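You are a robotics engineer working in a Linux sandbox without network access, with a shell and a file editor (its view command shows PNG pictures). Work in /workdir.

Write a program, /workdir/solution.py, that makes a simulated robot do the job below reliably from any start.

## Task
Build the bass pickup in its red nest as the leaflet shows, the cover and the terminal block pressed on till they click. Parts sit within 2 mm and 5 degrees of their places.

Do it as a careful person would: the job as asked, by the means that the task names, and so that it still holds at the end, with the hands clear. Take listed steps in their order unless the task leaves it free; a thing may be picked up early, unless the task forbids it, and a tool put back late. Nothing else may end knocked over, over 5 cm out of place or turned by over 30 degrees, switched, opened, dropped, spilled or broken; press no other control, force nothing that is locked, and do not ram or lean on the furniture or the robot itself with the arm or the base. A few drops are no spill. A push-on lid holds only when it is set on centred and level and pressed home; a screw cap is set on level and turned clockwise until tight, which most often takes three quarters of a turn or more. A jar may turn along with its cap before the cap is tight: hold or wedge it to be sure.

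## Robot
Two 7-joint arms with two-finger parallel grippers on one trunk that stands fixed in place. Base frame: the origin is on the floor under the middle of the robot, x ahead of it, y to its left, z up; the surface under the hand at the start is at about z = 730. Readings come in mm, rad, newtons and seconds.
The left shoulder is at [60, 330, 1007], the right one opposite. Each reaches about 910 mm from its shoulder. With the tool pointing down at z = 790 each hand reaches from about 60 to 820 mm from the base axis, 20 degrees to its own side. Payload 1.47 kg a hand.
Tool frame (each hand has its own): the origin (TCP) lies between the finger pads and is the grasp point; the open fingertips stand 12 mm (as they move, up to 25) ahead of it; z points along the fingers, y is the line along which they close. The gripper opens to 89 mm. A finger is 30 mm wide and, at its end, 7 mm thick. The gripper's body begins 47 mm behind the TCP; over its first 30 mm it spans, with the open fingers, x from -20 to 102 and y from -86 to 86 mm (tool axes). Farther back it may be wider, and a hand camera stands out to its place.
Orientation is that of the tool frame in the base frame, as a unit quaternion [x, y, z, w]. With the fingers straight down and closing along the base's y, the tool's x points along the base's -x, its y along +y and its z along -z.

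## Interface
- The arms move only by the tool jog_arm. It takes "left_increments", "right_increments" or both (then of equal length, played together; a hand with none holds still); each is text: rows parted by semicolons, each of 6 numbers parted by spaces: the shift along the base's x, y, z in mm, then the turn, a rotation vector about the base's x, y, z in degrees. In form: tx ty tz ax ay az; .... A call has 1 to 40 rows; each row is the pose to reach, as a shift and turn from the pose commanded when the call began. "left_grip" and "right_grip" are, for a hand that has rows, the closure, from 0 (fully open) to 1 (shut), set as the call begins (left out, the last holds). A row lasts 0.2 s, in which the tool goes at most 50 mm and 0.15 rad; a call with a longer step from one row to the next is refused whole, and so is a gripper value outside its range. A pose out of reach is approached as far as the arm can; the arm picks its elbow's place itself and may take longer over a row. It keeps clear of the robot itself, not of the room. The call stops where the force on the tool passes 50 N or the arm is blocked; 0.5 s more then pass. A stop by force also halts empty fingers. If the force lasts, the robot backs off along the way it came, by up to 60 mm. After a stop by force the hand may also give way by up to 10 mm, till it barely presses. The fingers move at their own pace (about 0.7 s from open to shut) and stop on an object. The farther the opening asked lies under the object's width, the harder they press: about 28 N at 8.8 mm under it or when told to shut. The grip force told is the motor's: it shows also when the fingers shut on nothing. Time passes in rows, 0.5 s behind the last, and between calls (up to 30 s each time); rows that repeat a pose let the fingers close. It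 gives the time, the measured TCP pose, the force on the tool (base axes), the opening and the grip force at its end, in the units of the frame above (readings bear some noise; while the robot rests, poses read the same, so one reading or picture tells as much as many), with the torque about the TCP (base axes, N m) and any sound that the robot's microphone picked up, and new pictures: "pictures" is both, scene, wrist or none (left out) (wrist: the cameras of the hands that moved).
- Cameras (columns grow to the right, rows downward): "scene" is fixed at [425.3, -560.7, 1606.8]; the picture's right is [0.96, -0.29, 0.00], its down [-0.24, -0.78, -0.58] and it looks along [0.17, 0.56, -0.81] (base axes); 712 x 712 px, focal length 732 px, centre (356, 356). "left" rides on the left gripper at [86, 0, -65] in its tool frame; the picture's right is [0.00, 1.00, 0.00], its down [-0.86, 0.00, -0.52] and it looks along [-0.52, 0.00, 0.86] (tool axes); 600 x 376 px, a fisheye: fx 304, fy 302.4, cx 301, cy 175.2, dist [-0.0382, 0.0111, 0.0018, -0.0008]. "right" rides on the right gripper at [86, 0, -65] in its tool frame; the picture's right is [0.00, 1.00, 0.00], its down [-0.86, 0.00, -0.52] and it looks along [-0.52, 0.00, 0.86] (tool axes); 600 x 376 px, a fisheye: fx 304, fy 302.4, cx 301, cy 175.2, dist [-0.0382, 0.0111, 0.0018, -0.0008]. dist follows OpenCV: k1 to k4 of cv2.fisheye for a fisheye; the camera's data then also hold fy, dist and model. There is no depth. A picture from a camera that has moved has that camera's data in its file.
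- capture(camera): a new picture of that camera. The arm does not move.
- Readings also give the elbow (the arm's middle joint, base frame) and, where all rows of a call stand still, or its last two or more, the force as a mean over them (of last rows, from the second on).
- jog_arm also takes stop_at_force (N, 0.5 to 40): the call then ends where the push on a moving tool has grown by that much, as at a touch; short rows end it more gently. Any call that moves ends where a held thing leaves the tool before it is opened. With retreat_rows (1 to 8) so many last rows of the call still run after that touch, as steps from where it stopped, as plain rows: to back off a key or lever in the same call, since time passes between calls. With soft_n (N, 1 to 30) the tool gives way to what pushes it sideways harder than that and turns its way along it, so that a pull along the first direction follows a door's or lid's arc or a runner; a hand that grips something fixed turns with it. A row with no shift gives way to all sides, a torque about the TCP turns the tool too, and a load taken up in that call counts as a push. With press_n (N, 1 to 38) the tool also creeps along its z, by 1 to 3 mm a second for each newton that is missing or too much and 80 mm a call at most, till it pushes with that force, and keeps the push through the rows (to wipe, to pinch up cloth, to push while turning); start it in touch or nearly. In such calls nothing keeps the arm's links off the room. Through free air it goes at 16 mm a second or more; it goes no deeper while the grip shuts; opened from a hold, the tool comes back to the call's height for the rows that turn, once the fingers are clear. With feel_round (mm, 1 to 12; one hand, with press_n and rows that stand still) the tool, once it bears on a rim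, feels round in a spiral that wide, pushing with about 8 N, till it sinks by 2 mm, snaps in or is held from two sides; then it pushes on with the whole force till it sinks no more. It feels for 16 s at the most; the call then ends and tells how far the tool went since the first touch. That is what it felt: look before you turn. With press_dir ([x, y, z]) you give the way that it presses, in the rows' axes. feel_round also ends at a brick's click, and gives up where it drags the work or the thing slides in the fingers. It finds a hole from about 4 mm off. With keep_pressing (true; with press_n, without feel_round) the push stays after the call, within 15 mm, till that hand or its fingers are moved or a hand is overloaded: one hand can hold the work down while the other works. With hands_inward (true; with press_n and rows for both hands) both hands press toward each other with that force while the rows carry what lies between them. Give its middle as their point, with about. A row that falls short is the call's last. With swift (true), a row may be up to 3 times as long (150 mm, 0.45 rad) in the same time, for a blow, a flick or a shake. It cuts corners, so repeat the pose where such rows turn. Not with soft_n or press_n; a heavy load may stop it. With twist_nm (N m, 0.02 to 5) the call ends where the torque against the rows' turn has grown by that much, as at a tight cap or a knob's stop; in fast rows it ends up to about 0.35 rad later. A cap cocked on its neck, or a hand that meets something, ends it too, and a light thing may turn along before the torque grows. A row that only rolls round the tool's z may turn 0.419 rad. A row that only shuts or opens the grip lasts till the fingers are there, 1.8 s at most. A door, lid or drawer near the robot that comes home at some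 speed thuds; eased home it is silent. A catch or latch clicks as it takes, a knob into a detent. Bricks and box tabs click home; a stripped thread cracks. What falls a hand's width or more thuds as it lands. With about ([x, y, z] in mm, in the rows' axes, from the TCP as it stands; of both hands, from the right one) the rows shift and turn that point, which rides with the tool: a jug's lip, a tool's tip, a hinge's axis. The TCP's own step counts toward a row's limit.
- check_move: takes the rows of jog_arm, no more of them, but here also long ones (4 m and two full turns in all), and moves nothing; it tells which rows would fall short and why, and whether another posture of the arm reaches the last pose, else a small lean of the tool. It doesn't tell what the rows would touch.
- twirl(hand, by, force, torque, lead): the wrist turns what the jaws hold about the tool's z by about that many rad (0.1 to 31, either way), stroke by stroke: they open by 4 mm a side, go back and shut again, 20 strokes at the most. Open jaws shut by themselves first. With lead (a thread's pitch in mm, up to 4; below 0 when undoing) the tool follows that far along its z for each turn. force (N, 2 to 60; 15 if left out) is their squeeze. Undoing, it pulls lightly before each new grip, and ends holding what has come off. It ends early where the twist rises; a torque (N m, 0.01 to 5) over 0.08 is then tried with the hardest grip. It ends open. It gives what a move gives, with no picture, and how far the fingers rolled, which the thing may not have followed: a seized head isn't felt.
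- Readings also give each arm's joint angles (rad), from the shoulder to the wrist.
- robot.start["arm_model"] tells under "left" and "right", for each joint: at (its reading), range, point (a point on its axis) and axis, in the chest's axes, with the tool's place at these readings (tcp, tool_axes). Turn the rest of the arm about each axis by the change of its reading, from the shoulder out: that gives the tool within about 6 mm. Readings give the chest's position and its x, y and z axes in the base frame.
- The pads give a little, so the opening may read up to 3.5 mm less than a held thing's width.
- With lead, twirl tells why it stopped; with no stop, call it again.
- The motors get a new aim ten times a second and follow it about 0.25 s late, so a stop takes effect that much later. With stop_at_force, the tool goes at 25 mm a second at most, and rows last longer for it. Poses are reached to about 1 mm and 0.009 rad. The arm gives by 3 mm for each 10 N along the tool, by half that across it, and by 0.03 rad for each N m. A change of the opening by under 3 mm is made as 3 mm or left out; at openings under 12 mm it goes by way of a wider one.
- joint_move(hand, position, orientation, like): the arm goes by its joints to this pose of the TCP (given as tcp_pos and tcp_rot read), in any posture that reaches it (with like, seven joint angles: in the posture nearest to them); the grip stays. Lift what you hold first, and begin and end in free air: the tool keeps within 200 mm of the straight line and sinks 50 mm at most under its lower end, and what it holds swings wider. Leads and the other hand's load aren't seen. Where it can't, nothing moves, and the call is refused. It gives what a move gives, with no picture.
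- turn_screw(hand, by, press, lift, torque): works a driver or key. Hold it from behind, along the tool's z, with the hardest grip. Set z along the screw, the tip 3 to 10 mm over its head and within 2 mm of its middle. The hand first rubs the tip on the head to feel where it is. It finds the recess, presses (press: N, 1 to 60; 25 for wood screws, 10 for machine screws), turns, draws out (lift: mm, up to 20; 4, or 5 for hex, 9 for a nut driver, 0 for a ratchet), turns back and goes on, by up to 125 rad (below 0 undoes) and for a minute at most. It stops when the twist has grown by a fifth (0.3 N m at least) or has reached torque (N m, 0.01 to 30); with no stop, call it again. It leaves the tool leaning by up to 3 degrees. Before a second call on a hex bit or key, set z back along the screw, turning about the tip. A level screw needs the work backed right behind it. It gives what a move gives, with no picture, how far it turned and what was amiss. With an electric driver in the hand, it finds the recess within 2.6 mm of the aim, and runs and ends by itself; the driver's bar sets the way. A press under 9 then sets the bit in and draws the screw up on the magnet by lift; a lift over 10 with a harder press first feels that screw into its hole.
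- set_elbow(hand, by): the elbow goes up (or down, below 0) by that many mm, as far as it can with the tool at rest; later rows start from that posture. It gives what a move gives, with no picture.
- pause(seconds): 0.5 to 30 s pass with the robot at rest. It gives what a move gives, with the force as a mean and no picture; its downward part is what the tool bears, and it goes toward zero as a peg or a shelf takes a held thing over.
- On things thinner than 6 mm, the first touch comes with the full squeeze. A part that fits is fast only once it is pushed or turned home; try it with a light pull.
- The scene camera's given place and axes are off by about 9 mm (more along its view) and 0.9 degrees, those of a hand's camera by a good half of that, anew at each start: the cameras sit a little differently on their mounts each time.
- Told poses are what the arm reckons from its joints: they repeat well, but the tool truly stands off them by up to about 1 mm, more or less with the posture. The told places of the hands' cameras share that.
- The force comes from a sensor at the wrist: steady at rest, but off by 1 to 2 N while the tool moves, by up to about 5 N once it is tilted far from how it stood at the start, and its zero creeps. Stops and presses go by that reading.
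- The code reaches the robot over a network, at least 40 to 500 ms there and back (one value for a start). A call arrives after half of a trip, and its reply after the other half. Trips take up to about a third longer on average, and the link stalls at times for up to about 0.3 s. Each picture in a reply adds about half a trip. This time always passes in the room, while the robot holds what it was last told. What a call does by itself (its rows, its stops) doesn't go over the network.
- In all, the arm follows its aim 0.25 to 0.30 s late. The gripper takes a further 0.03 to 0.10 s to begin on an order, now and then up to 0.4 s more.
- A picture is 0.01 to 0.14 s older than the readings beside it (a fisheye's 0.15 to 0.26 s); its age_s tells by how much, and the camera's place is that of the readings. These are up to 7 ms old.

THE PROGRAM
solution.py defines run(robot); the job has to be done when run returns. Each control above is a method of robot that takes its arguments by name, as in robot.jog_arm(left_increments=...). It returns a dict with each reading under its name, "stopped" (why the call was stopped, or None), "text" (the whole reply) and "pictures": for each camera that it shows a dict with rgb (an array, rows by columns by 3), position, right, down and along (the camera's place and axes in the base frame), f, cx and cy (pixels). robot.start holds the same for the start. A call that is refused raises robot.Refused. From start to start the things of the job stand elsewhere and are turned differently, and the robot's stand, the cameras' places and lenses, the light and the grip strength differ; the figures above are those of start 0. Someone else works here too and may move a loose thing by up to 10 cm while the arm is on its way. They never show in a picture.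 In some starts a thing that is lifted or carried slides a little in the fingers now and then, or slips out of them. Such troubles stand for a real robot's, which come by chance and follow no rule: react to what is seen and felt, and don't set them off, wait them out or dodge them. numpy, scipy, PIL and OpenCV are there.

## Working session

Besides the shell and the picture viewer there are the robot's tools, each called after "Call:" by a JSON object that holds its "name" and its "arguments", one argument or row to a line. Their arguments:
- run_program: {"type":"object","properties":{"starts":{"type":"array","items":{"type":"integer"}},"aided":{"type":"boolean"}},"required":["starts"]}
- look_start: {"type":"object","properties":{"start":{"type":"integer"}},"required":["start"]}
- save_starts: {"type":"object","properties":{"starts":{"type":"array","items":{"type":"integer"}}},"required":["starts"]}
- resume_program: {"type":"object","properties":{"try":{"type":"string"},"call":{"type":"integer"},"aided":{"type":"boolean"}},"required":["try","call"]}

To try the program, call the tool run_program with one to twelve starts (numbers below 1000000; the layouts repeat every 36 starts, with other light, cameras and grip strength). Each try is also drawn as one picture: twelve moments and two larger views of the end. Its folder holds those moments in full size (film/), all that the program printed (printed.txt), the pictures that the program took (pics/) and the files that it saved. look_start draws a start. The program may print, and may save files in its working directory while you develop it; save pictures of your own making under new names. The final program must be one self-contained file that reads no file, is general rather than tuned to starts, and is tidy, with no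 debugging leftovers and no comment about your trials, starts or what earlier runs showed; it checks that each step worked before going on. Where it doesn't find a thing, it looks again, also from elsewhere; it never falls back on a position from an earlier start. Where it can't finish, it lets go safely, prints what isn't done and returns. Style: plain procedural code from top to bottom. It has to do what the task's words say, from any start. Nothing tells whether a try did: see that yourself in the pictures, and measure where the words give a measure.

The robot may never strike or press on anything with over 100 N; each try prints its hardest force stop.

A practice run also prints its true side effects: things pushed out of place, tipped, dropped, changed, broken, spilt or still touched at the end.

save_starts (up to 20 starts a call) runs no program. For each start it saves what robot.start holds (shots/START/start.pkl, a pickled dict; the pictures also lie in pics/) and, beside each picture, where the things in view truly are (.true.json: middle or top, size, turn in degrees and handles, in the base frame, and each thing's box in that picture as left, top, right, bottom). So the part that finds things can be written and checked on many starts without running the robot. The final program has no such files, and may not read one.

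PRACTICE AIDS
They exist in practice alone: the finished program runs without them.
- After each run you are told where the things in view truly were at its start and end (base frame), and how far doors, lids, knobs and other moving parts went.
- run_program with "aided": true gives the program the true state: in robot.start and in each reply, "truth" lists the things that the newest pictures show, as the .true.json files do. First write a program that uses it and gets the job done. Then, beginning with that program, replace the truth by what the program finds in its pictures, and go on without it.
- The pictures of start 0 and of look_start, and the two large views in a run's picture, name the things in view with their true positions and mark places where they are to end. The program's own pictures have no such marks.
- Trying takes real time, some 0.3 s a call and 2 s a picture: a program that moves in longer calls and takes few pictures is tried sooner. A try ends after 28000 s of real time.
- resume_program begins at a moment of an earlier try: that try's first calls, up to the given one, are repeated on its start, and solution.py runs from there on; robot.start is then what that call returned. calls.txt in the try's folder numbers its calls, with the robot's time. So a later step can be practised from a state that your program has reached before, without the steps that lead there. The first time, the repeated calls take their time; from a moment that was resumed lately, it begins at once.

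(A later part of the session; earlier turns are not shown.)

```bash
cd /workdir && cat src/f_work.py; cat dbg.py summ.py brief.sh
```

```text
# ---------------------------------------------------------------- looking about

def look_at(point, distance, sights=(Z,), hands=HANDS, yaw=None):
    """A view of a point, or None if no camera can be brought to it."""
    hand, pose = viewpoint(hands, np.asarray(point, float), distance, sights, yaw)
    return travel(hand, pose, FULL_OPEN, look=True)["view"] if hand else None


def survey_bench():
    """Look over the whole bench, calibrate both hand cameras on the nest, and find the parts."""
    views = []
    for x, height in ((620, 1045), (560, 1090)):
        views += [travel(hand, survey_pose(hand, x, y, height), FULL_OPEN, look=True)["view"]
                  for hand, ys in (("left", (270, 130, -10)), ("right", (-290, -140, 10))) for y in ys]
        for hand in HANDS:
            arms[hand]["tint"] = mat_tint([view for view in views if view["hand"] == hand])
        rough = rough_nest(views)
        if rough is not None:
            break
    else:
        return False
    bench["nest"] = rough
    map_bench(views)
    nests = {}
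    for hand in HANDS:
        views += filter(None, [look_at(rough[:3, 3], 200, hands=[hand], yaw=yaw) for yaw in (160 * SIDE[hand], 0)])
        nests[hand] = calibrate(hand, [view for view in views if view["hand"] == hand], rough)
    bench["nest"] = frame(np.mean([nest[:3, 3] for nest, _ in nests.values()], 0),
                          best_of(nests.values())[0][:3, :3])
    for hand in HANDS:
        arms[hand]["offset"] = bench["nest"][:3, 3] - nests[hand][0][:3, 3]
    map_bench(views)
    map_parts(views)
    return True


def search_bench():
    """Find the loose parts anew, from lower down and from other places than at first."""
    places = [(x, y * side, TABLE) for side in (1, -1)
              for x, y in ((520, 0), (520, 200), (560, 400), (780, 330), (740, 110))]
    map_parts([view for view in (look_at(place, 250) for place in places) if view])


def search_near(kind, place):
    """Look for a part that has fallen or been moved near a place. Returns whether it was found.

    Whatever resembles it from above is then measured from both its flanks."""
    tried = []
    for sight in (Z, Z + 0.5 * Y, Z - 0.5 * Y):
        view = look_at((*place[:2], TABLE + MAT_HEIGHT), 260, [sight])
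        found = candidates([view], kind, around(frame(place), 190), 9, on_nest=True) if view else []
        found.sort(key=lambda item: np.linalg.norm(item[1][:2, 3] - place[:2]) / 500 - item[0])
        found = [pose for score, pose in found if score > 0.3 and is_new(kind, pose)
                 and all(np.linalg.norm((pose - other)[:2, 3]) > 14 for other in tried)]
        for rough in found[:2]:
            flanks = [look_at(rough[:3, 3], 165, [Z + side * 0.65 * rough[:3, 1]]) for side in (1, -1)]
            merit, pose = judge([view, *filter(None, flanks)], kind, rough, fallen=True)
            if merit > 0.5 and is_new(kind, pose):
                loose[kind].insert(0, pose)
                return True
            tried.append(rough)
    return False


def forget(kind, pose):
    loose[kind] = others(kind, pose)


def update(view, kind, pose):
    """Bring a loose part up to date with a view, or by a search. Returns its pose, or None if it isn't where it was."""
    seen = examine(view, kind, pose) if view else None
    forget(kind, pose)
    if seen is not None and np.linalg.norm((seen - pose)[:3, 3]) < 12:
        loose[kind].insert(0, seen)
        map_poles([view], around(seen, 90), 0.72)
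        return seen
    if search_near(kind, (pose if seen is None else seen)[:3, 3]):
        return loose[kind][0] if np.linalg.norm((loose[kind][0] - pose)[:3, 3]) < 4 else None
    if seen is not None:
        loose[kind].insert(0, seen)
    return None


def lookout(move):
    """A pose short of a grasp from which the hand's camera sees the part, or None."""
    tilt = np.degrees(np.arcsin(move["take"][2, 0]))
    for part in (1, 0.5, 0):
        pose = move["take"] @ shift(z=20) @ turn(Y, part * (np.clip(tilt, 0, 35) - tilt)) @ shift(z=-65)
        clear = lift_needed(pose[None], hand_boxes(12, look_opening(move)), obstacles())[0] < -5
        if clear and strain(move["hand"], pose) < np.inf:
            return pose
    return None


def look_opening(move):
    return min(move["opening"] + 35, FULL_OPEN)


def reach_for(name):
    """Bring a hand over a loose part. Returns the pose and the move that a fresh look bears out.

    The pose is None if no such part is found, the move if no hand can grasp it."""
    kind = kind_of(name)
    for look in range(6):
        if not loose[kind]:
            break
        poses = [pose for pose in loose[kind] if over_nest(pose[:3, 3])] or loose[kind]
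        planned = ((pose, plan(name, pose)) for pose in poses)
        pose, move = next((pair for pair in planned if pair[1]), (poses[0], None))
        if kind == "block" and roll_of(pose) % 180:
            pose = update(look_at(pose[:3, 3], 135, [Z + s * 0.85 * pose[:3, 2] for s in (1, -1)]), kind, pose)
            if pose is None:
                continue
            move = plan(name, pose)
        stand = lookout(move) if move else None
        view = (look_at(pose[:3, 3], 165) if stand is None
                else travel(move["hand"], stand, look_opening(move), look=True)["view"])
        seen = update(view, kind, pose)
        if seen is not None and np.linalg.norm((seen - pose)[:3, 3]) < 4:
            fresh = plan(name, seen)
            if (look > 1 or stand is None or fresh["hand"] == view["hand"]) if fresh else move is None:
                return seen, fresh
    return None, None


# ---------------------------------------------------------------- handling

def lower(hand, goal, force, slow=4.0, up=Z):
    """Go down to a goal, slowly at the end, and stop at a touch."""
    start, near = aim(hand), raised(goal, slow, up)
    if (start - near)[:3, 3] @ up > 1:
        frames = between(start, near, 5) + between(near, goal, 1.2)
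    else:
        frames = between(start, goal, 1.2)
    return jog(hand, frames + [goal], stop_at_force=force)


def rise(hand, height, opening=None, look=False):
    """Go straight up, gently at first."""
    steps = [step for step in (1.5, 4, 9, 18, 32) if step < height] + [height]
    return jog(hand, [raised(aim(hand), step) for step in steps], opening, look)


def set_opening(hand, opening):
    return jog(hand, [aim(hand)], opening)


def is_held(move):
    return -4.5 < arms[move["hand"]]["width"] - move["width"] < 3


def feel_top(kind, pose, move):
    """Touch a bar's top with a fingertip, if there is room. Returns the grasp at the height felt, or None."""
    hand, probe, shut = move["hand"], move["take"] @ shift(y=3.8), hand_boxes(0, 0)
    top = raised(probe, lift_needed(probe[None], shut, moved(move["take"] @ inverse(move["grasp"]), SOLIDS[kind]))[0])
    if lift_needed(top[None], shut, obstacles(but=pose))[0] > 0:
        return move["take"]
    travel(hand, raised(top, 18), 0)
    lower(hand, raised(top, -8), 1.5, 19)
    higher = (tool(hand) - top)[2, 3]
    jog(hand, between(aim(hand), raised(aim(hand), 6), 3))
    return raised(move["take"], higher) if -6 < higher < 4 else None


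def take(kind, pose, move):
    """Grasp a part and lift it. Returns its pose in the tool's frame, or None if it isn't held."""
    hand, up = move["hand"], move["up"]
    goal = feel_top(kind, pose, move) if kind in BARS else move["take"]
    if goal is not None:
        travel(hand, raised(goal, 22, up), move["opening"])
        set_opening(hand, move["opening"])
        touched = lower(hand, goal, 3, up=up)["stopped"]
        if np.linalg.norm((tool(hand) - goal)[:3, 3]) < 2 + may_fall_short(kind):
            if touched:
                rise(hand, max(fingertip(move["width"]) - fingertip(move["opening"]) - 0.8, 0.3))
            set_opening(hand, 0)
            if is_held(move):
                held = inverse(tool(hand)) @ goal @ inverse(move["grasp"])
                held[1, 3] = 0
                forget(kind, pose)
                rise(hand, 18)
                return held
            set_opening(hand, move["opening"])
    session["failed"].append(move["take"])
    rise(hand, 32)
    return None


def push(kind, pose):
    """Shove a part that can't be grasped into the clear. Returns where it may be now."""
    planned = plan_push(kind, pose)
    if planned is None:
        return pose[:3, 3]
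    hand, tips, step = planned
    session["failed"].append(tips)
    travel(hand, raised(tips, 25), 0)
    if lower(hand, tips, 2, 12)["stopped"]:
        rise(hand, 1.5)
    jog(hand, between(aim(hand), step @ aim(hand), 4), stop_at_force=6)
    place = (pose + tool(hand) - tips)[:3, 3]
    jog(hand, between(aim(hand), frame(-5 * unit(step[:3, 3])) @ aim(hand), 3))
    rise(hand, 32)
    return place


def bring(kind, move, held, goal, height):
    """Carry a held part to that height over a goal. Returns a view there, or None if the part was lost."""
    reply = travel(move["hand"], raised(goal @ inverse(held), height), load=moved(held, SOLIDS[kind], 2), look=True)
    return reply["view"] if is_held(move) else None


def let_go(move, opening):
    set_opening(move["hand"], opening)
    rise(move["hand"], 20)


def set_down(kind, move, held, goal):
    """Stand a held part on the bench for another grasp. Returns whether it got there."""
    hand = move["hand"]
    view = bring(kind, move, held, goal, 22)
    if view is None:
        return False
    seen, share = sight_held(view, kind, held)
    held = seen if share > 0.6 * USUAL_SHARE[kind] else held
    jog(hand, between(aim(hand), raised(goal @ inverse(held), 12), 10))
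    lower(hand, raised(goal @ inverse(held), -4), 2.5, 8)
    lie = lying(goal)
    rest = tool(hand) @ held @ inverse(lie)
    if abs(goal[2, 1]) > 0.6:
        set_opening(hand, snug_opening(move["width"]))
        jog(hand, between(aim(hand), aim(hand) @ shift(z=-20), 4))
    let_go(move, move["width"] + 12)
    rise(hand, 25)
    level = goal[2, 3] - half_height(kind, goal) + half_height(kind, lie)
    loose[kind].insert(0, shift(*rest[:2, 3], level) @ turn(Z, heading(rest[:3, 1]) - 90) @ lie)
    return True


def line_up(name, move, grasped, view):
    """Bring a held part exactly over its seat, just clear of what guides it.

    Returns the tool frame that would seat it, or None if it was lost."""
    kind, hand = kind_of(name), move["hand"]
    for look in range(4):
        held, _ = sight_held(view, kind, grasped)
        part = view_tool(view) @ held
        seats = sight_seat(view, name, moved(part, SOLIDS[kind], 0.7)) @ spins_of(kind)
        seat = max(seats, key=lambda pose: np.sum(pose[:3, :3] * part[:3, :3]))
        errors = carry(part, corners_of(kind)) - carry(raised(seat, ENTRY[kind] + 3), corners_of(kind))
        done = look == 3 or np.linalg.norm(errors, axis=1).max() < 2
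        over = raised(seat @ inverse(held), ENTRY[kind] + 3)
        view = jog(hand, between(aim(hand), over, 4), look=not done)["view"]
        if not is_held(move):
            return None
        if done:
            return seat @ inverse(held)


def feel_in(name, move, goal):
    """Lower a part that is lined up, and feel for its seat if it meets a rim. Returns whether it went in."""
    kind, hand = kind_of(name), move["hand"]
    clicks = session["clicks"]

    def is_in():
        error = (tool(hand) - goal)[:3, 3]
        deep = error[2] < (move["drop"] + SURELY_IN[kind] if kind in SURELY_IN else 1.3) and np.hypot(*error[:2]) < 4.5
        return (deep and is_held(move)) or session["clicks"] > clicks

    lower(hand, raised(goal, move["drop"] - 1.5), 3, ENTRY[kind] + 6)
    for width in (3, 5):
        if not is_held(move) or (is_in() and (kind in SURELY_IN or width > 3)):
            break
        jog(hand, [aim(hand)] * 2, press_n=FEEL_FORCE.get(kind, 4), feel_round=width, press_dir=[0, 0, -1])
    return is_in()


def insert(name, move, held, origin):
    """Put a held part in its seat, or else back on the mat. Returns "in", "back" or "lost".

    The first time that a part doesn't show in the fingers as it was grasped, it goes back at once."""
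    kind, hand = kind_of(name), move["hand"]
    view = bring(kind, move, held, move["goal"], ENTRY[kind] + 10)
    askew = view and name not in session["askew"] and sight_held(view, kind, held)[1] < 0.6 * USUAL_SHARE[kind]
    session["askew"] += [name] if askew else []
    for _ in range(0 if askew else 2):
        goal = line_up(name, move, held, view) if view else None
        if goal is None:
            return "lost"
        if feel_in(name, move, goal):
            let_go(move, snug_opening(move["width"]))
            return "in"
        if not is_held(move):
            return "lost"
        view = rise(hand, goal[2, 3] + ENTRY[kind] + 6 - aim(hand)[2, 3], look=True)["view"]
    return "back" if set_down(kind, move, held, plan_aside(name, move, held, origin)) else "lost"


def press_home(name):
    """Press on a part with the fingertips till it clicks. Returns whether it did."""
    kind, clicks = kind_of(name), session["clicks"]
    opening, spins = (37, (0, 180)) if kind == "cover" else (0, (90, 270))
    top = seat_of(name) @ shift(z=SIZE[kind][2] / 2)
    poses = np.array([top @ on_fingertips(spin, tilt, opening) for tilt in (0, 10, 20) for spin in spins])
    blocked = lift_needed(raised(poses, 1), hand_boxes(opening, opening), obstacles()) > 0
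    costs = np.array([take_cost(hand, poses) + 50 * blocked + np.repeat([0, 3, 6], 2) for hand in HANDS])
    h, p = np.unravel_index(costs.argmin(), costs.shape)
    hand, goal = HANDS[h], poses[p]
    view = travel(hand, raised(goal, 18), opening, look=True)["view"]
    goal = sight_seat(view, name, moved(seat_of(name), SOLIDS[kind], 1.0)) @ inverse(seat_of(name)) @ goal
    jog(hand, between(aim(hand), raised(goal, 12), 4))
    lower(hand, raised(goal, -1), 3, 8)
    for force in (22, 37):
        if session["clicks"] == clicks:
            jog(hand, [aim(hand)] * 8, press_n=force, press_dir=[0, 0, -1])
    rise(hand, 20)
    return session["clicks"] > clicks


def is_seated(kind, offset, share):
    """Whether a sighting shows a part in its seat. A bar, or a part that should have clicked, gets less room."""
    errors = carry(offset, corners_of(kind)) - corners_of(kind)
    return (share > 0.5 * USUAL_SHARE[kind] and np.abs(errors[:, :2]).max() < 1.8 and offset[2, 3] > -2.8
            and errors[:, 2].max() < (1.2 if kind in CLICKING + BARS else 2.0 + 0.01 * SIZE[kind][0]))


def check_spacers(view):
    """Note as loose again a spacer that was tipped while the magnet went in beside it."""
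    for name in ("spacer 1", "spacer 2"):
        if is_tipped(view, pose_in_nest(name)):
            loose["spacer"].insert(0, pose_in_nest(name))
            fitted["magnet"] = SEATS["magnet"]
            del fitted[name]


def check(name):
    """Look at a part that has been let go. Note it as fitted if it sits in its seat, else as loose."""
    kind, seat, hands = kind_of(name), seat_of(name), [session["hand"]]
    views = [rise(session["hand"], 18, FULL_OPEN, look=True)["view"]]
    if kind in BARS:
        views += filter(None, [look_at(seat[:3, 3], 125, [Z + side * 0.8 * seat[:3, 1] for side in (1, -1)], hands)])
    sightings = [sight_fitted(views, name)]
    if not is_seated(kind, *sightings[0]):
        other_side = 2 * Z - unit((camera(views[-1]) - seat)[:3, 3] * (1, 1, 0))
        view = look_at(seat[:3, 3], 135, [other_side], hands)
        sightings += [sight_fitted(views * (kind in BARS) + [view], name)] if view else []
    if is_seated(kind, *sightings[-1]):
        offset = sightings[-1][0]
        fitted[name] = (SEATS[name] @ shift(*np.clip(offset[:2, 3], -0.8, 0.8))
                        @ turn(Z, np.clip(heading(offset[:3, 0]), -1, 1)))
        if kind == "magnet":
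            check_spacers(aligned(views[0], name))
        return True
    offset, share = best_of(sightings)
    if share > 0.6 * USUAL_SHARE[kind]:
        loose[kind].insert(0, seat @ offset)
    else:
        search_near(kind, seat[:3, 3])
    return False


def install(name):
    """Fit one part. Returns whether it is in."""
    kind, searches, misses = kind_of(name), 0, 0
    for _ in range(12):
        pose, move = reach_for(name)
        if pose is None:
            searches += 1
            if searches > 2:
                return False
            if not search_near(kind, bench["nest"][:3, 3]):
                search_bench()
            continue
        if move is None or misses == 2:
            place, misses = push(kind, pose), 0
            forget(kind, pose)
            search_near(kind, place)
            continue
        held, clicks = take(kind, pose, move), session["clicks"]
        if held is None:
            misses += 1
            forget(kind, pose)
            search_near(kind, pose[:3, 3])
            continue
        if kind == "spacer" and move["seat"] and arms[move["hand"]]["width"] > SPACER_WIDTH:
            move = {**move, "seat": False, "goal": plan_aside(name, move, held, pose) @ turn(X, 90)}
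            held = held @ turn(X, 90)
        if move["seat"]:
            outcome = insert(name, move, held, pose)
        else:
            outcome = "back" if set_down(kind, move, held, move["goal"]) else "lost"
        if outcome == "lost":
            place = (tool(move["hand"]) @ held)[:3, 3]
            set_opening(move["hand"], snug_opening(move["width"]))
            if kind in CLICKING or np.linalg.norm(place[:2] - seat_of(name)[:2, 3]) > 5:
                search_near(kind, place)
            elif check(name):
                return True
        elif outcome == "in":
            if kind in CLICKING and (session["clicks"] > clicks or press_home(name)):
                fitted[name] = SEATS[name]
                return True
            if check(name):
                return True
    return False


def stand_clear(hand):
    """Put down whatever a hand still holds, and take the hand away from the work."""
    if arms[hand]["squeeze"] > 8 and arms[hand]["width"] > 2:
        lower(hand, raised(aim(hand), TABLE - aim(hand)[2, 3]), 3)
        set_opening(hand, arms[hand]["width"] + 8)
        rise(hand, 32)
    park(hand)


def missing():
    return [name for name in SEATS if name not in fitted]


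def run(robot):
    try:
        get_ready(robot)
        if survey_bench():
            for _ in range(len(SEATS) + 4):
                if not missing() or not install(missing()[0]):
                    break
    except (robot.Refused, RuntimeError) as trouble:
        print("Had to stop:", trouble)
    if "hand" in session:
        stand_clear(session["hand"])
    print("Not done: " + ", ".join(missing()) if missing() else "The pickup is built.")


# ---- development logging
import pickle, copy, time as _time, traceback
np.set_printoptions(precision=2, suppress=True, linewidth=220)
LOG = []; ST = {'t': 0, 'n': 0, 'truth': None, 'call': 0, 'out': None, 'flags': []}
def _six(P): return np.r_[P[:3, 3], turn_between(frame(), P)]
def _p(*a):
    if ST['out'] is None: ST['out'] = open('log.txt', 'w')
    print('%6.1f c%d' % (ST['t'], ST['call']), *a, flush=True, file=ST['out'])
_note = note
def note(reply):
    V = _note(reply)
    for h in arms: arms[h]['force'] = np.array(reply[h + '_force'])
    ST['t'] = reply.get('time_s', 0)
    if reply is not session['robot'].start: ST['call'] += 1
    if reply.get('truth'): ST['truth'] = reply['truth']
    extra = {k[-28:]: reply[k] for k in reply if any(w in k for w in ('sound', 'heard', 'reach', 'micro', 'first touch'))}
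    stop = str(reply.get('stopped') or '').split(': ', 1)[-1].split(';')[0].replace('the force on the tool changed by as much as was asked', '')
    if stop or extra:
        h = session.get('hand'); _p('   !', stop[:110], str(extra)[:200] if extra else '', 'F', arms[h]['force'] if h else '', 'w', arms[h]['width'] if h else '')
    for v in V.values(): v['id'] = ST['call']; v['truth'] = reply.get('truth'); v['time'] = ST['t']; v['sum'] = int(v['rgb'].sum())
    ST['reply'] = reply
    if 'left_elbow' in reply and reply['left_elbow'][1] > ST.get('elbow', (0,))[0]: ST['elbow'] = (reply['left_elbow'][1], ST['call'])
    return V
def _slim(a):
    if isinstance(a, dict) and 'rgb' in a: return {k: a[k] for k in a if k not in ('rgb', 'light', 'colours')}
    if isinstance(a, (list, tuple)) and a and isinstance(a[0], dict): return [_slim(x) for x in a]
    return a
def _wrap(fn, show=None, keeping=False):
    if fn not in globals(): return
    f = globals()[fn]
    def g(*a, **k):
        keep = keeping is True or (keeping and k.get(keeping))
        if keep: state = copy.deepcopy((arms, {k: v for k, v in bench.items() if k != 'bare'}, loose, fitted, [_slim(x) for x in a]))
        r = f(*a, **k)
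        if keep: LOG.append({'fn': fn, 'state': state, 'result': r, 't': ST['t'], 'call': ST['call'], 'hand': session.get('hand')})
        if fn == 'map_parts': LOG[-1]['bare'] = bench['bare'].astype(np.uint8); LOG[-1]['loose'] = copy.deepcopy(loose); LOG[-1]['racks'] = copy.deepcopy(bench['racks'])
        if show:
            try: s = show(r, *a, **({} if fn != 'judge' else k))
            except Exception as e: s = 'show failed %r' % e
            if s: _p(fn, s)
        return r
    globals()[fn] = g
def _tilt(P): return np.degrees(np.arcsin(P[2, 0]))
_wrap('calibrate', lambda r, h, *a: '%s %s %.2f %s' % (h, _six(r[0]), r[1], _six(inverse(MOUNT) @ arms[h]['mount'])))
_wrap('map_parts', lambda r, *a: ' '.join('%s:%s' % (k, ','.join(str(p[:3, 3].round().astype(int)) + ('L' if roll_of(p) else '') for p in v)) for k, v in loose.items()), True)
_wrap('examine', lambda r, v, k, g: '%s #%d ' % (k, v['id']) + ('NONE' if r is None else '%s d%s lean %.0f' % (r[:3, 3], (r - g)[:3, 3], lean(r[:3, 2]))), True)
_wrap('plan', lambda r, n, p: '' if r else '%s NONE at %s' % (n, _six(p)), True)
_wrap('take', lambda r, k, p, m: '%s %s tilt %.0f cost %.1f drop %.1f open %.0f seat %s w %.1f %s' % (k, m['hand'], _tilt(m['take']), m['cost'], m['drop'], m['opening'], m['seat'], arms[m['hand']]['width'], 'FAILED' if r is None else ''), True)
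def _sh(r, v, k, held, *a):
    ST['part'] = view_tool(v) @ r[0]
    return '%s #%d %s %.2f' % (k, v['id'], _six(inverse(held) @ r[0]), r[1])
_wrap('sight_held', _sh, True)
def _ss(r, v, n, hid):
    s = '   d%s' % _six(inverse(seat_of(n)) @ r)
    if ST.get('part') is not None:
        q = max(r @ spins_of(kind_of(n)), key=lambda p: np.sum(p[:3, :3] * ST['part'][:3, :3])); s += ' err %s' % _six(inverse(q) @ ST['part']); ST['part'] = None
    return s
_wrap('sight_seat', _ss, True)
_wrap('sight_fitted', lambda r, v, n: '%s #%d %s %.2f' % (n, v[-1]['id'], _six(r[0]), r[1]), True)
_wrap('lower', lambda r, h, g, *a: '%s left %s F %s' % ('touch' if r['stopped'] else 'free', (tool(h) - g)[:3, 3], arms[h]['force']))
_wrap('set_opening', lambda r, h, o: 'shut to %.1f' % arms[h]['width'] if o == 0 else '')
_wrap('feel_top', lambda r, k, p, m: 'NONE' if r is None else '%.1f' % (r - m['take'])[2, 3])
_wrap('feel_in', lambda r, n, m, g: '%s %s %s drop %.1f' % (n, r, (tool(m['hand']) - g)[:3, 3], m['drop']))
_wrap('press_home', lambda r, n: '%s %s' % (n, r))
_wrap('insert', lambda r, n, *a: '' if r == 'in' else '%s %s' % (n, r))
_wrap('set_down', lambda r, k, *a: '%s %s' % (k, r))
_wrap('install', lambda r, n: '%s %s ==========' % (n, r))
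_wrap('search_near', lambda r, k, *a: '%s %s %s' % (k, r, _six(loose[k][0]) if r else ''))
_wrap('check', lambda r, n: '' if r else n + ' NOT SEATED')
_wrap('judge', lambda r, v, k, *a, **kw: ('%s %s %.2f' % (k, _six(r[1]), r[0])) if kw.get('fallen') else '', 'fallen')
_wrap('candidates', None, True)
_wrap('plan_push', lambda r, k, p: '%s %s: %s' % (k, p[:3, 3], r and (r[0], r[1][:3, 3].round(), r[2][:2, 3].round())), True)
_run = run
def run(robot):
    t0 = _time.process_time()
    try: _run(robot)
    except Exception:
        _p(traceback.format_exc()); print('CRASH', traceback.format_exc()[-80:])
    _p('cpu %.0f' % (_time.process_time() - t0), 'elbow', ST.get('elbow'), 'nest', bench['nest'][:3, 3] if 'nest' in bench else None)
    try:
        r = robot.capture(camera='scene'); LOG.append({'fn': 'end', 'truth': r.get('truth'), 'nest': bench.get('nest')})
    except Exception as e: _p('capture', e)
    pickle.dump(LOG, open('log.pkl', 'wb'))
# one line per part from the logs
import sys,re,glob
for d in sys.argv[1:]:
    print('==',d); line=''
    for l in open(d+'/log.txt'):
        t=l[:7].strip(); b=l[7:].strip(); b=b.split(' ',1)[1].strip() if ' ' in b else b
        f=lambda s:[float(x) for x in re.findall(r'-?\d+\.?\d*',s)]
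        br=re.findall(r'\[([^\]]*)\]',b)
        if b.startswith('take'):
            w=b.split(); line+=' T(%s t%s c%s%s%s)'%(w[2][0],w[4],w[6],'' if w[12]=='True' else ' stage',' FAIL' if 'FAILED' in b else '')
        elif b.startswith('examine'): line+=' xNONE' if 'NONE' in b else ' x' if max(map(abs,f(br[1])))<4 else ' xMOVED'
        elif b.startswith('sight_held'): v=f(br[0]); line+=' h%s'%b.split()[-1][1:]+('(%.1f,%.1f,%.1f)'%(v[0],v[2],v[4]) if max(abs(v[0]),abs(v[2]),abs(v[4]))>1.5 else '')
        elif b.startswith('feel_top'): line+=' top'+b.split()[1]
        elif b.startswith('set_opening'): line+=' w'+b.split()[-1]
        elif b.startswith('lower'): line+=' v%s%.1f'%('T' if 'touch' in b else '',f(br[0])[2])
        elif b.startswith('!'):
            if 'first touch' in b: line+=' feel[%s]%s'%(br[0].replace(' ',''),'' if 'sank' in b else '?'+b[1:30].split('{')[0].strip())
            elif 'heard' not in b: line+=' !'+b[1:60].split(' F ')[0].strip()+'!'
            if 'heard' in b: line+=' HEARD-'+re.search(r"heard': '([^']*)",b).group(1)
        elif b.startswith('feel_in'): v=f(br[0]); line+=' %s(%.1f,%.1f,%.1f/%s)'%('in' if 'True' in b else 'NOTIN',*v,b.split()[-1])
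        elif b.startswith('sight_fitted'): v=f(br[0]); line+=' fit(%.1f,%.1f,%.1f;%.1f,%.1f)%s'%(*v[:5],b.split()[-1][1:])
        elif b.startswith('install'): print(t.split('.')[0],b[8:-11].replace(' True','').replace(' bobbin',''),':',line); line=''
        elif b.startswith('plan'): line+=' noplan' if not line.endswith('noplan') else ''
        elif b.split()[:1] and b.split()[0] in('search_near','set_down','press_home','insert','check','map_parts','plan_drag','DROP','note','put'): line+=' '+(b[:40] if b[0]!='m' else 'MAP')
        elif 'Error' in l or b.startswith('cpu'): print(l.strip()[:200])
#!/bin/bash
# brief.sh run start [from-pattern]
awk -v p="${3:-.}" '$0~p{f=1} f' /workdir/runs/$1_start$2/log.txt | grep -v "^ *[0-9.]* c[0-9]* *\(! *F \|lower\|sight_seat\|set_opening\|feel_top -\?[01]\.\)" | sed 's/^ *[0-9.]* //; s/  */ /g' | cut -c1-${W:-140}
```

Call:
{"name": "run_program", "arguments": {
  "starts": [252,253,254,255,256,257,258,259,260,261,262,263],
  "aided": true
}}

```text
start 252: the program ran to its end; ended at 828 s after 306 calls; force stops 0; side effects: none; picture: runs/028_start252/film.png
truly, at the start (base frame, mm): pickup baseplate middle [575.0, 33.0, 750.0], turned -71.0 degrees; bar magnet middle [677.0, 115.0, 751.0], turned -90.0 degrees; maple spacer middle [667.0, 215.0, 751.0], turned -90.0 degrees; maple spacer middle [707.0, 215.0, 751.0], turned -90.0 degrees; black coil bobbin middle [575.0, 257.0, 746.0], turned 57.0 degrees; cream coil bobbin middle [860.0, 243.0, 746.0], turned -26.0 degrees; pole piece middle [540.0, -84.0, 751.0], turned -145.0 degrees; pole piece middle [770.0, -225.0, 751.0], turned -108.0 degrees; pole piece middle [794.0, -367.0, 751.0], turned 1.0 degrees; pole piece middle [508.0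, -161.0, 741.0], turned 106.0 degrees; pole piece middle [615.0, -81.0, 751.0], turned -19.0 degrees; pole piece middle [521.0, -187.0, 741.0], turned -69.0 degrees; pole piece middle [717.0, -233.0, 751.0], turned -95.0 degrees; pole piece middle [770.0, -345.0, 751.0], turned 78.0 degrees; pickup cover middle [541.0, -313.0, 750.0], turned 99.0 degrees; terminal block middle [666.0, -254.0, 746.0], turned -23.0 degrees
truly, at the end (base frame, mm): pickup baseplate middle [703.0, -76.0, 772.0], turned -90.0 degrees; black coil bobbin middle [692.0, -66.0, 778.0], turned 90.0 degrees; cream coil bobbin middle [715.0, -66.0, 778.0], turned -90.0 degrees; pole piece middle [692.0, -57.0, 778.0], turned -76.0 degrees; pole piece middle [714.0, -38.0, 778.0], turned -88.0 degrees; pole piece middle [714.0, -76.0, 778.0], turned 61.0 degrees; pole piece middle [692.0, -76.0, 779.0], turned 133.0 degrees; pole piece middle [714.0, -57.0, 778.0], turned -130.0 degrees; pole piece middle [692.0, -95.0, 779.0], turned 135.0 degrees; pole piece middle [715.0, -95.0, 778.0], turned -99.0 degrees; pole piece middle [691.0, -38.0, 778.0], turned 30.0 degrees; pickup cover middle [703.0, -66.0, 777.0], turned -90.0 degrees; terminal block middle [666.0, -254.0, 746.0], turned -23.0 degrees
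Not done: block

start 253: the program ran to its end; ended at 884 s after 324 calls; force stops 0; side effects: none; picture: runs/028_start253/film.png
truly, at the start (base frame, mm): pickup baseplate middle [457.0, 234.0, 748.0], turned 57.0 degrees; bar magnet middle [628.0, 265.0, 751.0], turned -90.0 degrees; maple spacer middle [618.0, 365.0, 751.0], turned -90.0 degrees; maple spacer middle [658.0, 365.0, 751.0], turned -90.0 degrees; black coil bobbin middle [703.0, 445.0, 746.0], turned -94.0 degrees; cream coil bobbin middle [805.0, 379.0, 746.0], turned -179.0 degrees; pole piece middle [631.0, -40.0, 751.0], turned 41.0 degrees; pole piece middle [721.0, -12.0, 751.0], turned -112.0 degrees; pole piece middle [509.0, 0.0, 751.0], turned -156.0 degrees; pole piece middle [548.0, 84.0, 751.0], turned -47.0 degrees; pole piece middle [662.0, -47.0, 751.0], turned 150.0 degrees; pole piece middle [588.0, -154.0, 751.0], turned 8.0 degrees; pole piece middle [667.0, -288.0, 751.0], turned 141.0 degrees; pole piece middle [749.0, -246.0, 751.0], turned 132.0 degrees; pickup cover middle [528.0, -229.0, 750.0], turned 65.0 degrees; terminal block middle [715.0, -111.0, 746.0], turned 176.0 degrees
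truly, at the end (base frame, mm): pickup baseplate middle [653.0, 73.0, 772.0], turned -90.0 degrees; pole piece middle [665.0, 54.0, 778.0], turned 113.0 degrees; pole piece middle [665.0, 73.0, 778.0], turned -121.0 degrees; pole piece middle [642.0, 54.0, 779.0], turned -135.0 degrees; pole piece middle [641.0, 92.0, 778.0], turned -139.0 degrees; pole piece middle [641.0, 111.0, 778.0], turned -133.0 degrees; pole piece middle [665.0, 111.0, 778.0], turned -79.0 degrees; pole piece middle [665.0, 92.0, 778.0], turned 64.0 degrees; pole piece middle [641.0, 73.0, 779.0], turned 161.0 degrees; pickup cover middle [653.0, 83.0, 777.0], turned 90.0 degrees; terminal block middle [715.0, -111.0, 746.0], turned 176.0 degrees
Not done: block

start 254: the program ran to its end; ended at 1275 s after 424 calls; force stops 0; side effects: none; picture: runs/028_start254/film.png
truly, at the start (base frame, mm): pickup baseplate middle [459.0, -40.0, 747.0], turned 85.0 degrees; bar magnet middle [627.0, 215.0, 751.0], turned -90.0 degrees; maple spacer middle [617.0, 315.0, 751.0], turned -90.0 degrees; maple spacer middle [657.0, 315.0, 751.0], turned -90.0 degrees; black coil bobbin middle [506.0, 213.0, 746.0], turned -71.0 degrees; cream coil bobbin middle [782.0, 344.0, 746.0], turned -176.0 degrees; pole piece middle [741.0, -128.0, 751.0], turned -11.0 degrees; pole piece middle [553.0, -5.0, 751.0], turned -26.0 degrees; pole piece middle [669.0, -112.0, 751.0], turned -110.0 degrees; pole piece middle [749.0, -7.0, 751.0], turned -173.0 degrees; pole piece middle [466.0, 123.0, 735.0], turned 84.0 degrees; pole piece middle [717.0, -145.0, 751.0], turned -43.0 degrees; pole piece middle [706.0, -361.0, 751.0], turned -171.0 degrees; pole piece middle [754.0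, -284.0, 751.0], turned 41.0 degrees; pickup cover middle [469.0, -202.0, 748.0], turned -115.0 degrees; terminal block middle [529.0, 68.0, 746.0], turned -112.0 degrees
truly, at the end (base frame, mm): pickup baseplate middle [653.0, 23.0, 772.0], turned -90.0 degrees; maple spacer middle [633.0, 33.0, 768.0], turned -90.0 degrees; black coil bobbin middle [641.0, 33.0, 778.0], turned -90.0 degrees; cream coil bobbin middle [664.0, 33.0, 778.0], turned 90.0 degrees; pole piece middle [664.0, 4.0, 778.0], turned -90.0 degrees; pole piece middle [664.0, 42.0, 778.0], turned -22.0 degrees; pole piece middle [664.0, 61.0, 778.0], turned 119.0 degrees; pole piece middle [664.0, 23.0, 778.0], turned -108.0 degrees; pole piece middle [466.0, 110.0, 735.0], turned -98.0 degrees; pole piece middle [641.0, 43.0, 778.0], turned 4.0 degrees; pole piece middle [641.0, 24.0, 779.0], turned -165.0 degrees; pole piece middle [641.0, 62.0, 778.0], turned 128.0 degrees; pickup cover middle [469.0, -202.0, 748.0], turned -115.0 degrees; terminal block middle [529.0, 68.0, 746.0], turned -112.0 degrees
Not done: pole 8, cover, block

start 255: the program ran to its end; ended at 928 s after 303 calls; force stops 0; side effects: none; picture: runs/028_start255/film.png
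truly, at the start (base frame, mm): pickup baseplate middle [467.0, 150.0, 748.0], turned 83.0 degrees; bar magnet middle [627.0, 165.0, 751.0], turned -90.0 degrees; maple spacer middle [617.0, 265.0, 751.0], turned -90.0 degrees; maple spacer middle [657.0, 265.0, 751.0], turned -90.0 degrees; black coil bobbin middle [713.0, 141.0, 746.0], turned -168.0 degrees; cream coil bobbin middle [810.0, 302.0, 746.0], turned 36.0 degrees; pole piece middle [549.0, -254.0, 751.0], turned 31.0 degrees; pole piece middle [703.0, -138.0, 751.0], turned 149.0 degrees; pole piece middle [624.0, -426.0, 751.0], turned 158.0 degrees; pole piece middle [668.0, -332.0, 751.0], turned -105.0 degrees; pole piece middle [516.0, -60.0, 751.0], turned -147.0 degrees; pole piece middle [756.0, -266.0, 751.0], turned 17.0 degrees; pole piece middle [754.0, -78.0, 751.0], turned 129.0 degrees; pole piece middle [492.0, -211.0, 751.0], turned -39.0 degrees; pickup cover middle [444.0, -128.0, 745.0], turned 66.0 degrees; terminal block middle [569.0, 0.0, 746.0], turned 162.0 degrees
truly, at the end (base frame, mm): pickup baseplate middle [653.0, -26.0, 772.0], turned -90.0 degrees; pole piece middle [665.0, -7.0, 778.0], turned 122.0 degrees; pole piece middle [664.0, 12.0, 778.0], turned -2.0 degrees; pole piece middle [642.0, -45.0, 779.0], turned -167.0 degrees; pole piece middle [642.0, -7.0, 778.0], turned -46.0 degrees; pole piece middle [665.0, -45.0, 778.0], turned -116.0 degrees; pole piece middle [642.0, 12.0, 778.0], turned -74.0 degrees; pole piece middle [664.0, -26.0, 778.0], turned 170.0 degrees; pole piece middle [642.0, -26.0, 778.0], turned -40.0 degrees; pickup cover middle [653.0, -16.0, 777.0], turned 90.0 degrees; terminal block middle [569.0, 0.0, 746.0], turned 162.0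 degrees
Not done: block

start 256: the program ran to its end; ended at 876 s after 332 calls; force stops 0; side effects: none; picture: runs/028_start256/film.png
truly, at the start (base frame, mm): pickup baseplate middle [513.0, -3.0, 748.0], turned 64.0 degrees; bar magnet middle [677.0, 65.0, 751.0], turned -90.0 degrees; maple spacer middle [667.0, 165.0, 751.0], turned -90.0 degrees; maple spacer middle [707.0, 165.0, 751.0], turned -90.0 degrees; black coil bobbin middle [662.0, 259.0, 746.0], turned 19.0 degrees; cream coil bobbin middle [817.0, 154.0, 746.0], turned -170.0 degrees; pole piece middle [726.0, -395.0, 751.0], turned -76.0 degrees; pole piece middle [529.0, -170.0, 751.0], turned 19.0 degrees; pole piece middle [490.0, -330.0, 741.0], turned -71.0 degrees; pole piece middle [756.0, -283.0, 751.0], turned -116.0 degrees; pole piece middle [626.0, -102.0, 751.0], turned -164.0 degrees; pole piece middle [684.0, -262.0, 751.0], turned -118.0 degrees; pole piece middle [629.0, -343.0, 751.0], turned 165.0 degrees; pole piece middle [807.0, -201.0, 751.0], turned 167.0 degrees; pickup cover middle [547.0, -423.0, 750.0], turned -16.0 degrees; terminal block middle [716.0, -425.0, 746.0], turned -23.0 degrees
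truly, at the end (base frame, mm): pickup baseplate middle [703.0, -126.0, 772.0], turned -90.0 degrees; black coil bobbin middle [691.0, -116.0, 778.0], turned -90.0 degrees; cream coil bobbin middle [714.0, -117.0, 778.0], turned -90.0 degrees; pole piece middle [692.0, -107.0, 778.0], turned 90.0 degrees; pole piece middle [691.0, -144.0, 779.0], turned -135.0 degrees; pole piece middle [692.0, -125.0, 779.0], turned -83.0 degrees; pole piece middle [692.0, -88.0, 778.0], turned 130.0 degrees; pole piece middle [715.0, -107.0, 778.0], turned -14.0 degrees; pole piece middle [715.0, -126.0, 778.0], turned 92.0 degrees; pole piece middle [715.0, -88.0, 778.0], turned 2.0 degrees; pole piece middle [715.0, -145.0, 778.0], turned -145.0 degrees; pickup cover middle [703.0, -116.0, 777.0], turned 90.0 degrees; terminal block middle [716.0, -425.0, 746.0], turned -23.0 degrees
Not done: block

start 257: the program ran to its end; ended at 747 s after 301 calls; force stops 0; side effects: none; picture: runs/028_start257/film.png
truly, at the start (base frame, mm): pickup baseplate middle [584.0, 344.0, 750.0], turned -17.0 degrees; bar magnet middle [678.0, 215.0, 751.0], turned -90.0 degrees; maple spacer middle [668.0, 315.0, 751.0], turned -90.0 degrees; maple spacer middle [708.0, 315.0, 751.0], turned -90.0 degrees; black coil bobbin middle [745.0, 206.0, 746.0], turned 90.0 degrees; cream coil bobbin middle [815.0, 70.0, 746.0], turned -114.0 degrees; pole piece middle [644.0, -94.0, 751.0], turned 0.0 degrees; pole piece middle [502.0, -126.0, 741.0], turned 37.0 degrees; pole piece middle [634.0, 47.0, 751.0], turned -143.0 degrees; pole piece middle [580.0, -273.0, 751.0], turned 73.0 degrees; pole piece middle [601.0, -82.0, 751.0], turned 174.0 degrees; pole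 piece middle [545.0, -137.0, 751.0], turned 78.0 degrees; pole piece middle [738.0, -366.0, 751.0], turned 110.0 degrees; pole piece middle [602.0, -244.0, 751.0], turned 83.0 degrees; pickup cover middle [509.0, -30.0, 747.0], turned -140.0 degrees; terminal block middle [607.0, -309.0, 746.0], turned 65.0 degrees
truly, at the end (base frame, mm): pickup baseplate middle [703.0, 23.0, 772.0], turned -90.0 degrees; black coil bobbin middle [692.0, 33.0, 778.0], turned 90.0 degrees; pole piece middle [692.0, 5.0, 779.0], turned 74.0 degrees; pole piece middle [714.0, 4.0, 778.0], turned 59.0 degrees; pole piece middle [692.0, 24.0, 779.0], turned 64.0 degrees; pole piece middle [692.0, 43.0, 778.0], turned 151.0 degrees; pole piece middle [714.0, 23.0, 778.0], turned 44.0 degrees; pickup cover middle [703.0, 33.0, 777.0], turned -90.0 degrees; terminal block middle [607.0, -309.0, 746.0], turned 65.0 degrees
Not done: block

start 258: the program ran to its end; ended at 1149 s after 362 calls; force stops 0; side effects: none; picture: runs/028_start258/film.png
truly, at the start (base frame, mm): pickup baseplate middle [593.0, 355.0, 750.0], turned 11.0 degrees; bar magnet middle [627.0, 165.0, 751.0], turned -90.0 degrees; maple spacer middle [617.0, 265.0, 751.0], turned -90.0 degrees; maple spacer middle [657.0, 265.0, 751.0], turned -90.0 degrees; black coil bobbin middle [547.0, 178.0, 746.0], turned 148.0 degrees; cream coil bobbin middle [767.0, 15.0, 746.0], turned 80.0 degrees; pole piece middle [661.0, -142.0, 751.0], turned -124.0 degrees; pole piece middle [586.0, -79.0, 751.0], turned -122.0 degrees; pole piece middle [495.0, -155.0, 751.0], turned 146.0 degrees; pole piece middle [606.0, -217.0, 751.0], turned 75.0 degrees; pole piece middle [623.0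, -343.0, 751.0], turned 86.0 degrees; pole piece middle [752.0, -83.0, 751.0], turned 9.0 degrees; pole piece middle [585.0, -30.0, 751.0], turned -165.0 degrees; pole piece middle [670.0, -234.0, 751.0], turned -179.0 degrees; pickup cover middle [455.0, -54.0, 747.0], turned -54.0 degrees; terminal block middle [751.0, -115.0, 746.0], turned -48.0 degrees
truly, at the end (base frame, mm): pickup baseplate middle [653.0, -26.0, 772.0], turned -90.0 degrees; pole piece middle [664.0, -7.0, 778.0], turned -96.0 degrees; pole piece middle [664.0, 12.0, 778.0], turned 163.0 degrees; pole piece middle [642.0, -45.0, 779.0], turned 144.0 degrees; pole piece middle [665.0, -26.0, 778.0], turned 77.0 degrees; pole piece middle [642.0, -7.0, 778.0], turned 168.0 degrees; pole piece middle [642.0, 12.0, 778.0], turned -3.0 degrees; pole piece middle [664.0, -45.0, 778.0], turned 15.0 degrees; pole piece middle [642.0, -26.0, 779.0], turned -179.0 degrees; pickup cover middle [653.0, -16.0, 777.0], turned -90.0 degrees; terminal block middle [751.0, -115.0, 746.0], turned -48.0 degrees
Not done: block

start 259: the program ran to its end; ended at 860 s after 287 calls; force stops 0; side effects: none; picture: runs/028_start259/film.png
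truly, at the start (base frame, mm): pickup baseplate middle [439.0, 167.0, 746.0], turned 6.0 degrees; bar magnet middle [627.0, 265.0, 751.0], turned -90.0 degrees; maple spacer middle [617.0, 365.0, 751.0], turned -90.0 degrees; maple spacer middle [657.0, 365.0, 751.0], turned -90.0 degrees; black coil bobbin middle [714.0, 253.0, 746.0], turned 98.0 degrees; cream coil bobbin middle [767.0, 19.0, 746.0], turned 107.0 degrees; pole piece middle [741.0, -141.0, 751.0], turned -138.0 degrees; pole piece middle [491.0, -69.0, 751.0], turned 105.0 degrees; pole piece middle [715.0, -186.0, 751.0], turned -70.0 degrees; pole piece middle [568.0, 3.0, 751.0], turned 131.0 degrees; pole piece middle [461.0, -97.0, 735.0], turned 90.0 degrees; pole piece middle [593.0, -179.0, 751.0], turned -171.0 degrees; pole piece middle [527.0, -33.0, 751.0], turned -145.0 degrees; pole piece middle [546.0, -216.0, 751.0], turned -142.0 degrees; pickup cover middle [560.0, -109.0, 750.0], turned -93.0 degrees; terminal block middle [436.0, -15.0, 736.0], turned 65.0 degrees
truly, at the end (base frame, mm): pickup baseplate middle [652.0, 74.0, 772.0], turned -90.0 degrees; maple spacer middle [632.0, 84.0, 768.0], turned -90.0 degrees; black coil bobbin middle [641.0, 84.0, 778.0], turned 90.0 degrees; cream coil bobbin middle [664.0, 84.0, 778.0], turned 90.0 degrees; pole piece middle [641.0, 112.0, 778.0], turned -154.0 degrees; pole piece middle [641.0, 74.0, 779.0], turned 90.0 degrees; pole piece middle [641.0, 93.0, 778.0], turned -14.0 degrees; pole piece middle [664.0, 74.0, 778.0], turned -157.0 degrees; pole piece middle [461.0, -97.0, 735.0], turned 90.0 degrees; pole piece middle [664.0, 55.0, 778.0], turned -38.0 degrees; pole piece middle [664.0, 112.0, 778.0], turned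 139.0 degrees; pole piece middle [664.0, 93.0, 778.0], turned 120.0 degrees; pickup cover middle [560.0, -109.0, 750.0], turned -93.0 degrees; terminal block middle [436.0, -15.0, 736.0], turned 65.0 degrees
Not done: pole 8, cover, block

start 260: the program ran to its end; ended at 1363 s after 393 calls; force stops 0; side effects: none; picture: runs/028_start260/film.png
truly, at the start (base frame, mm): pickup baseplate middle [440.0, 163.0, 747.0], turned -32.0 degrees; bar magnet middle [627.0, 265.0, 751.0], turned -90.0 degrees; maple spacer middle [617.0, 365.0, 751.0], turned -90.0 degrees; maple spacer middle [657.0, 365.0, 751.0], turned -90.0 degrees; black coil bobbin middle [519.0, 295.0, 746.0], turned 166.0 degrees; cream coil bobbin middle [773.0, 310.0, 746.0], turned -90.0 degrees; pole piece middle [679.0, -50.0, 751.0], turned 51.0 degrees; pole piece middle [530.0, 55.0, 751.0], turned 107.0 degrees; pole piece middle [720.0, -212.0, 751.0], turned 149.0 degrees; pole piece middle [464.0, -184.0, 735.0], turned -92.0 degrees; pole piece middle [622.0, -187.0, 751.0], turned -46.0 degrees; pole piece middle [761.0, 55.0, 751.0], turned -151.0 degrees; pole piece middle [731.0, 86.0, 751.0], turned 104.0 degrees; pole piece middle [753.0, -87.0, 751.0], turned 80.0 degrees; pickup cover middle [660.0, -297.0, 750.0], turned 161.0 degrees; terminal block middle [517.0, -112.0, 746.0], turned -23.0 degrees
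truly, at the end (base frame, mm): pickup baseplate middle [652.0, 73.0, 772.0], turned -90.0 degrees; maple spacer middle [632.0, 83.0, 768.0], turned -90.0 degrees; maple spacer middle [672.0, 83.0, 768.0], turned -90.0 degrees; black coil bobbin middle [641.0, 83.0, 778.0], turned 90.0 degrees; cream coil bobbin middle [663.0, 83.0, 778.0], turned -90.0 degrees; pole piece middle [664.0, 73.0, 778.0], turned 165.0 degrees; pole piece middle [664.0, 54.0, 778.0], turned -42.0 degrees; pole piece middle [641.0, 111.0, 778.0], turned 163.0 degrees; pole piece middle [464.0, -184.0, 735.0], turned -92.0 degrees; pole piece middle [641.0, 73.0, 779.0], turned 29.0 degrees; pole piece middle [641.0, 92.0, 778.0], turned -75.0 degrees; pole piece middle [664.0, 92.0, 778.0], turned 57.0 degrees; pole piece middle [663.0, 112.0, 778.0], turned 55.0 degrees; pickup cover middle [660.0, -297.0, 750.0], turned 161.0 degrees; terminal block middle [517.0, -112.0, 746.0], turned -23.0 degrees
Not done: pole 8, cover, block

start 261: the program ran to its end; ended at 913 s after 326 calls; force stops 0; side effects: none; picture: runs/028_start261/film.png
truly, at the start (base frame, mm): pickup baseplate middle [504.0, 167.0, 748.0], turned 13.0 degrees; bar magnet middle [677.0, 115.0, 751.0], turned -90.0 degrees; maple spacer middle [667.0, 215.0, 751.0], turned -90.0 degrees; maple spacer middle [707.0, 215.0, 751.0], turned -90.0 degrees; black coil bobbin middle [752.0, 86.0, 746.0], turned -175.0 degrees; cream coil bobbin middle [894.0, 194.0, 746.0], turned 37.0 degrees; pole piece middle [531.0, -28.0, 751.0], turned 168.0 degrees; pole piece middle [589.0, -5.0, 751.0], turned -47.0 degrees; pole piece middle [624.0, -109.0, 751.0], turned -24.0 degrees; pole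 piece middle [600.0, -213.0, 751.0], turned -128.0 degrees; pole piece middle [668.0, -193.0, 751.0], turned -53.0 degrees; pole piece middle [708.0, -187.0, 751.0], turned 50.0 degrees; pole piece middle [547.0, -130.0, 751.0], turned -158.0 degrees; pole piece middle [507.0, -219.0, 741.0], turned 5.0 degrees; pickup cover middle [719.0, -474.0, 750.0], turned 154.0 degrees; terminal block middle [604.0, -75.0, 746.0], turned -36.0 degrees
truly, at the end (base frame, mm): pickup baseplate middle [703.0, -76.0, 772.0], turned -90.0 degrees; black coil bobbin middle [692.0, -66.0, 778.0], turned 90.0 degrees; cream coil bobbin middle [715.0, -66.0, 778.0], turned 90.0 degrees; pole piece middle [692.0, -95.0, 779.0], turned 14.0 degrees; pole piece middle [715.0, -76.0, 778.0], turned -62.0 degrees; pole piece middle [714.0, -38.0, 778.0], turned -120.0 degrees; pole piece middle [715.0, -95.0, 778.0], turned -111.0 degrees; pole piece middle [715.0, -57.0, 778.0], turned 14.0 degrees; pole piece middle [692.0, -38.0, 778.0], turned -16.0 degrees; pole piece middle [692.0, -57.0, 778.0], turned -105.0 degrees; pole piece middle [692.0, -76.0, 779.0], turned 5.0 degrees; pickup cover middle [703.0, -66.0, 777.0], turned -90.0 degrees; terminal block middle [604.0, -75.0, 746.0], turned -36.0 degrees
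Not done: block

start 262: the program ran to its end; ended at 1034 s after 347 calls; force stops 0; side effects: none; picture: runs/028_start262/film.png
truly, at the start (base frame, mm): pickup baseplate middle [510.0, 1.0, 750.0], turned -97.0 degrees; bar magnet middle [627.0, 165.0, 751.0], turned -90.0 degrees; maple spacer middle [617.0, 265.0, 751.0], turned -90.0 degrees; maple spacer middle [657.0, 265.0, 751.0], turned -90.0 degrees; black coil bobbin middle [764.0, 98.0, 746.0], turned -97.0 degrees; cream coil bobbin middle [779.0, 258.0, 746.0], turned -120.0 degrees; pole piece middle [719.0, -171.0, 751.0], turned -121.0 degrees; pole piece middle [666.0, -410.0, 751.0], turned -109.0 degrees; pole piece middle [726.0, 20.0, 751.0], turned -145.0 degrees; pole piece middle [743.0, -283.0, 751.0], turned 142.0 degrees; pole piece middle [583.0, 114.0, 751.0], turned -102.0 degrees; pole piece middle [660.0, -383.0, 751.0], turned 31.0 degrees; pole piece middle [623.0, -361.0, 751.0], turned -70.0 degrees; pole piece middle [562.0, -377.0, 751.0], turned 88.0 degrees; pickup cover middle [494.0, -217.0, 750.0], turned 16.0 degrees; terminal block middle [665.0, -190.0, 746.0], turned -178.0 degrees
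truly, at the end (base frame, mm): pickup baseplate middle [653.0, -26.0, 772.0], turned -90.0 degrees; black coil bobbin middle [641.0, -17.0, 778.0], turned -90.0 degrees; cream coil bobbin middle [665.0, -16.0, 778.0], turned 90.0 degrees; pole piece middle [665.0, -26.0, 778.0], turned -167.0 degrees; pole piece middle [641.0, -26.0, 779.0], turned -105.0 degrees; pole piece middle [665.0, 12.0, 778.0], turned 121.0 degrees; pole piece middle [641.0, -45.0, 779.0], turned 139.0 degrees; pole piece middle [665.0, -7.0, 778.0], turned -86.0 degrees; pole piece middle [641.0, 12.0, 778.0], turned -58.0 degrees; pole piece middle [641.0, -7.0, 778.0], turned -13.0 degrees; pole piece middle [665.0, -45.0, 778.0], turned 87.0 degrees; pickup cover middle [653.0, -16.0, 777.0], turned 90.0 degrees; terminal block middle [665.0, -190.0, 746.0], turned -178.0 degrees
Not done: block

start 263: the program ran to its end; ended at 711 s after 283 calls; force stops 0; side effects: none; picture: runs/028_start263/film.png
truly, at the start (base frame, mm): pickup baseplate middle [559.0, 284.0, 755.0], turned -78.0 degrees; bar magnet middle [627.0, 165.0, 751.0], turned -90.0 degrees; maple spacer middle [617.0, 265.0, 751.0], turned -90.0 degrees; maple spacer middle [657.0, 265.0, 751.0], turned -90.0 degrees; black coil bobbin middle [445.0, 82.0, 742.0], turned 172.0 degrees; cream coil bobbin middle [812.0, 275.0, 746.0], turned -64.0 degrees; pole piece middle [442.0, -147.0, 741.0], turned -176.0 degrees; pole piece middle [759.0, -373.0, 751.0], turned -57.0 degrees; pole piece middle [464.0, -141.0, 741.0], turned -175.0 degrees; pole piece middle [588.0, -110.0, 751.0], turned -134.0 degrees; pole piece middle [563.0, -12.0, 751.0], turned -47.0 degrees; pole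 piece middle [690.0, -427.0, 751.0], turned -46.0 degrees; pole piece middle [741.0, -150.0, 751.0], turned 68.0 degrees; pole piece middle [608.0, -263.0, 751.0], turned -149.0 degrees; pickup cover middle [507.0, -297.0, 750.0], turned -166.0 degrees; terminal block middle [610.0, -395.0, 746.0], turned 79.0 degrees
truly, at the end (base frame, mm): pickup baseplate middle [653.0, -26.0, 772.0], turned -90.0 degrees; cream coil bobbin middle [664.0, -17.0, 778.0], turned -90.0 degrees; pole piece middle [642.0, -45.0, 779.0], turned -37.0 degrees; pole piece middle [641.0, 12.0, 778.0], turned 112.0 degrees; pole piece middle [641.0, -26.0, 779.0], turned 94.0 degrees; pole piece middle [665.0, -7.0, 778.0], turned -30.0 degrees; pole piece middle [665.0, -26.0, 778.0], turned -72.0 degrees; pole piece middle [641.0, -7.0, 778.0], turned -62.0 degrees; pole piece middle [665.0, 12.0, 778.0], turned 91.0 degrees; pole piece middle [665.0, -45.0, 778.0], turned -149.0 degrees; pickup cover middle [653.0, -16.0, 777.0], turned -90.0 degrees; terminal block middle [610.0, -395.0, 746.0], turned 79.0 degrees
Not done: block
```

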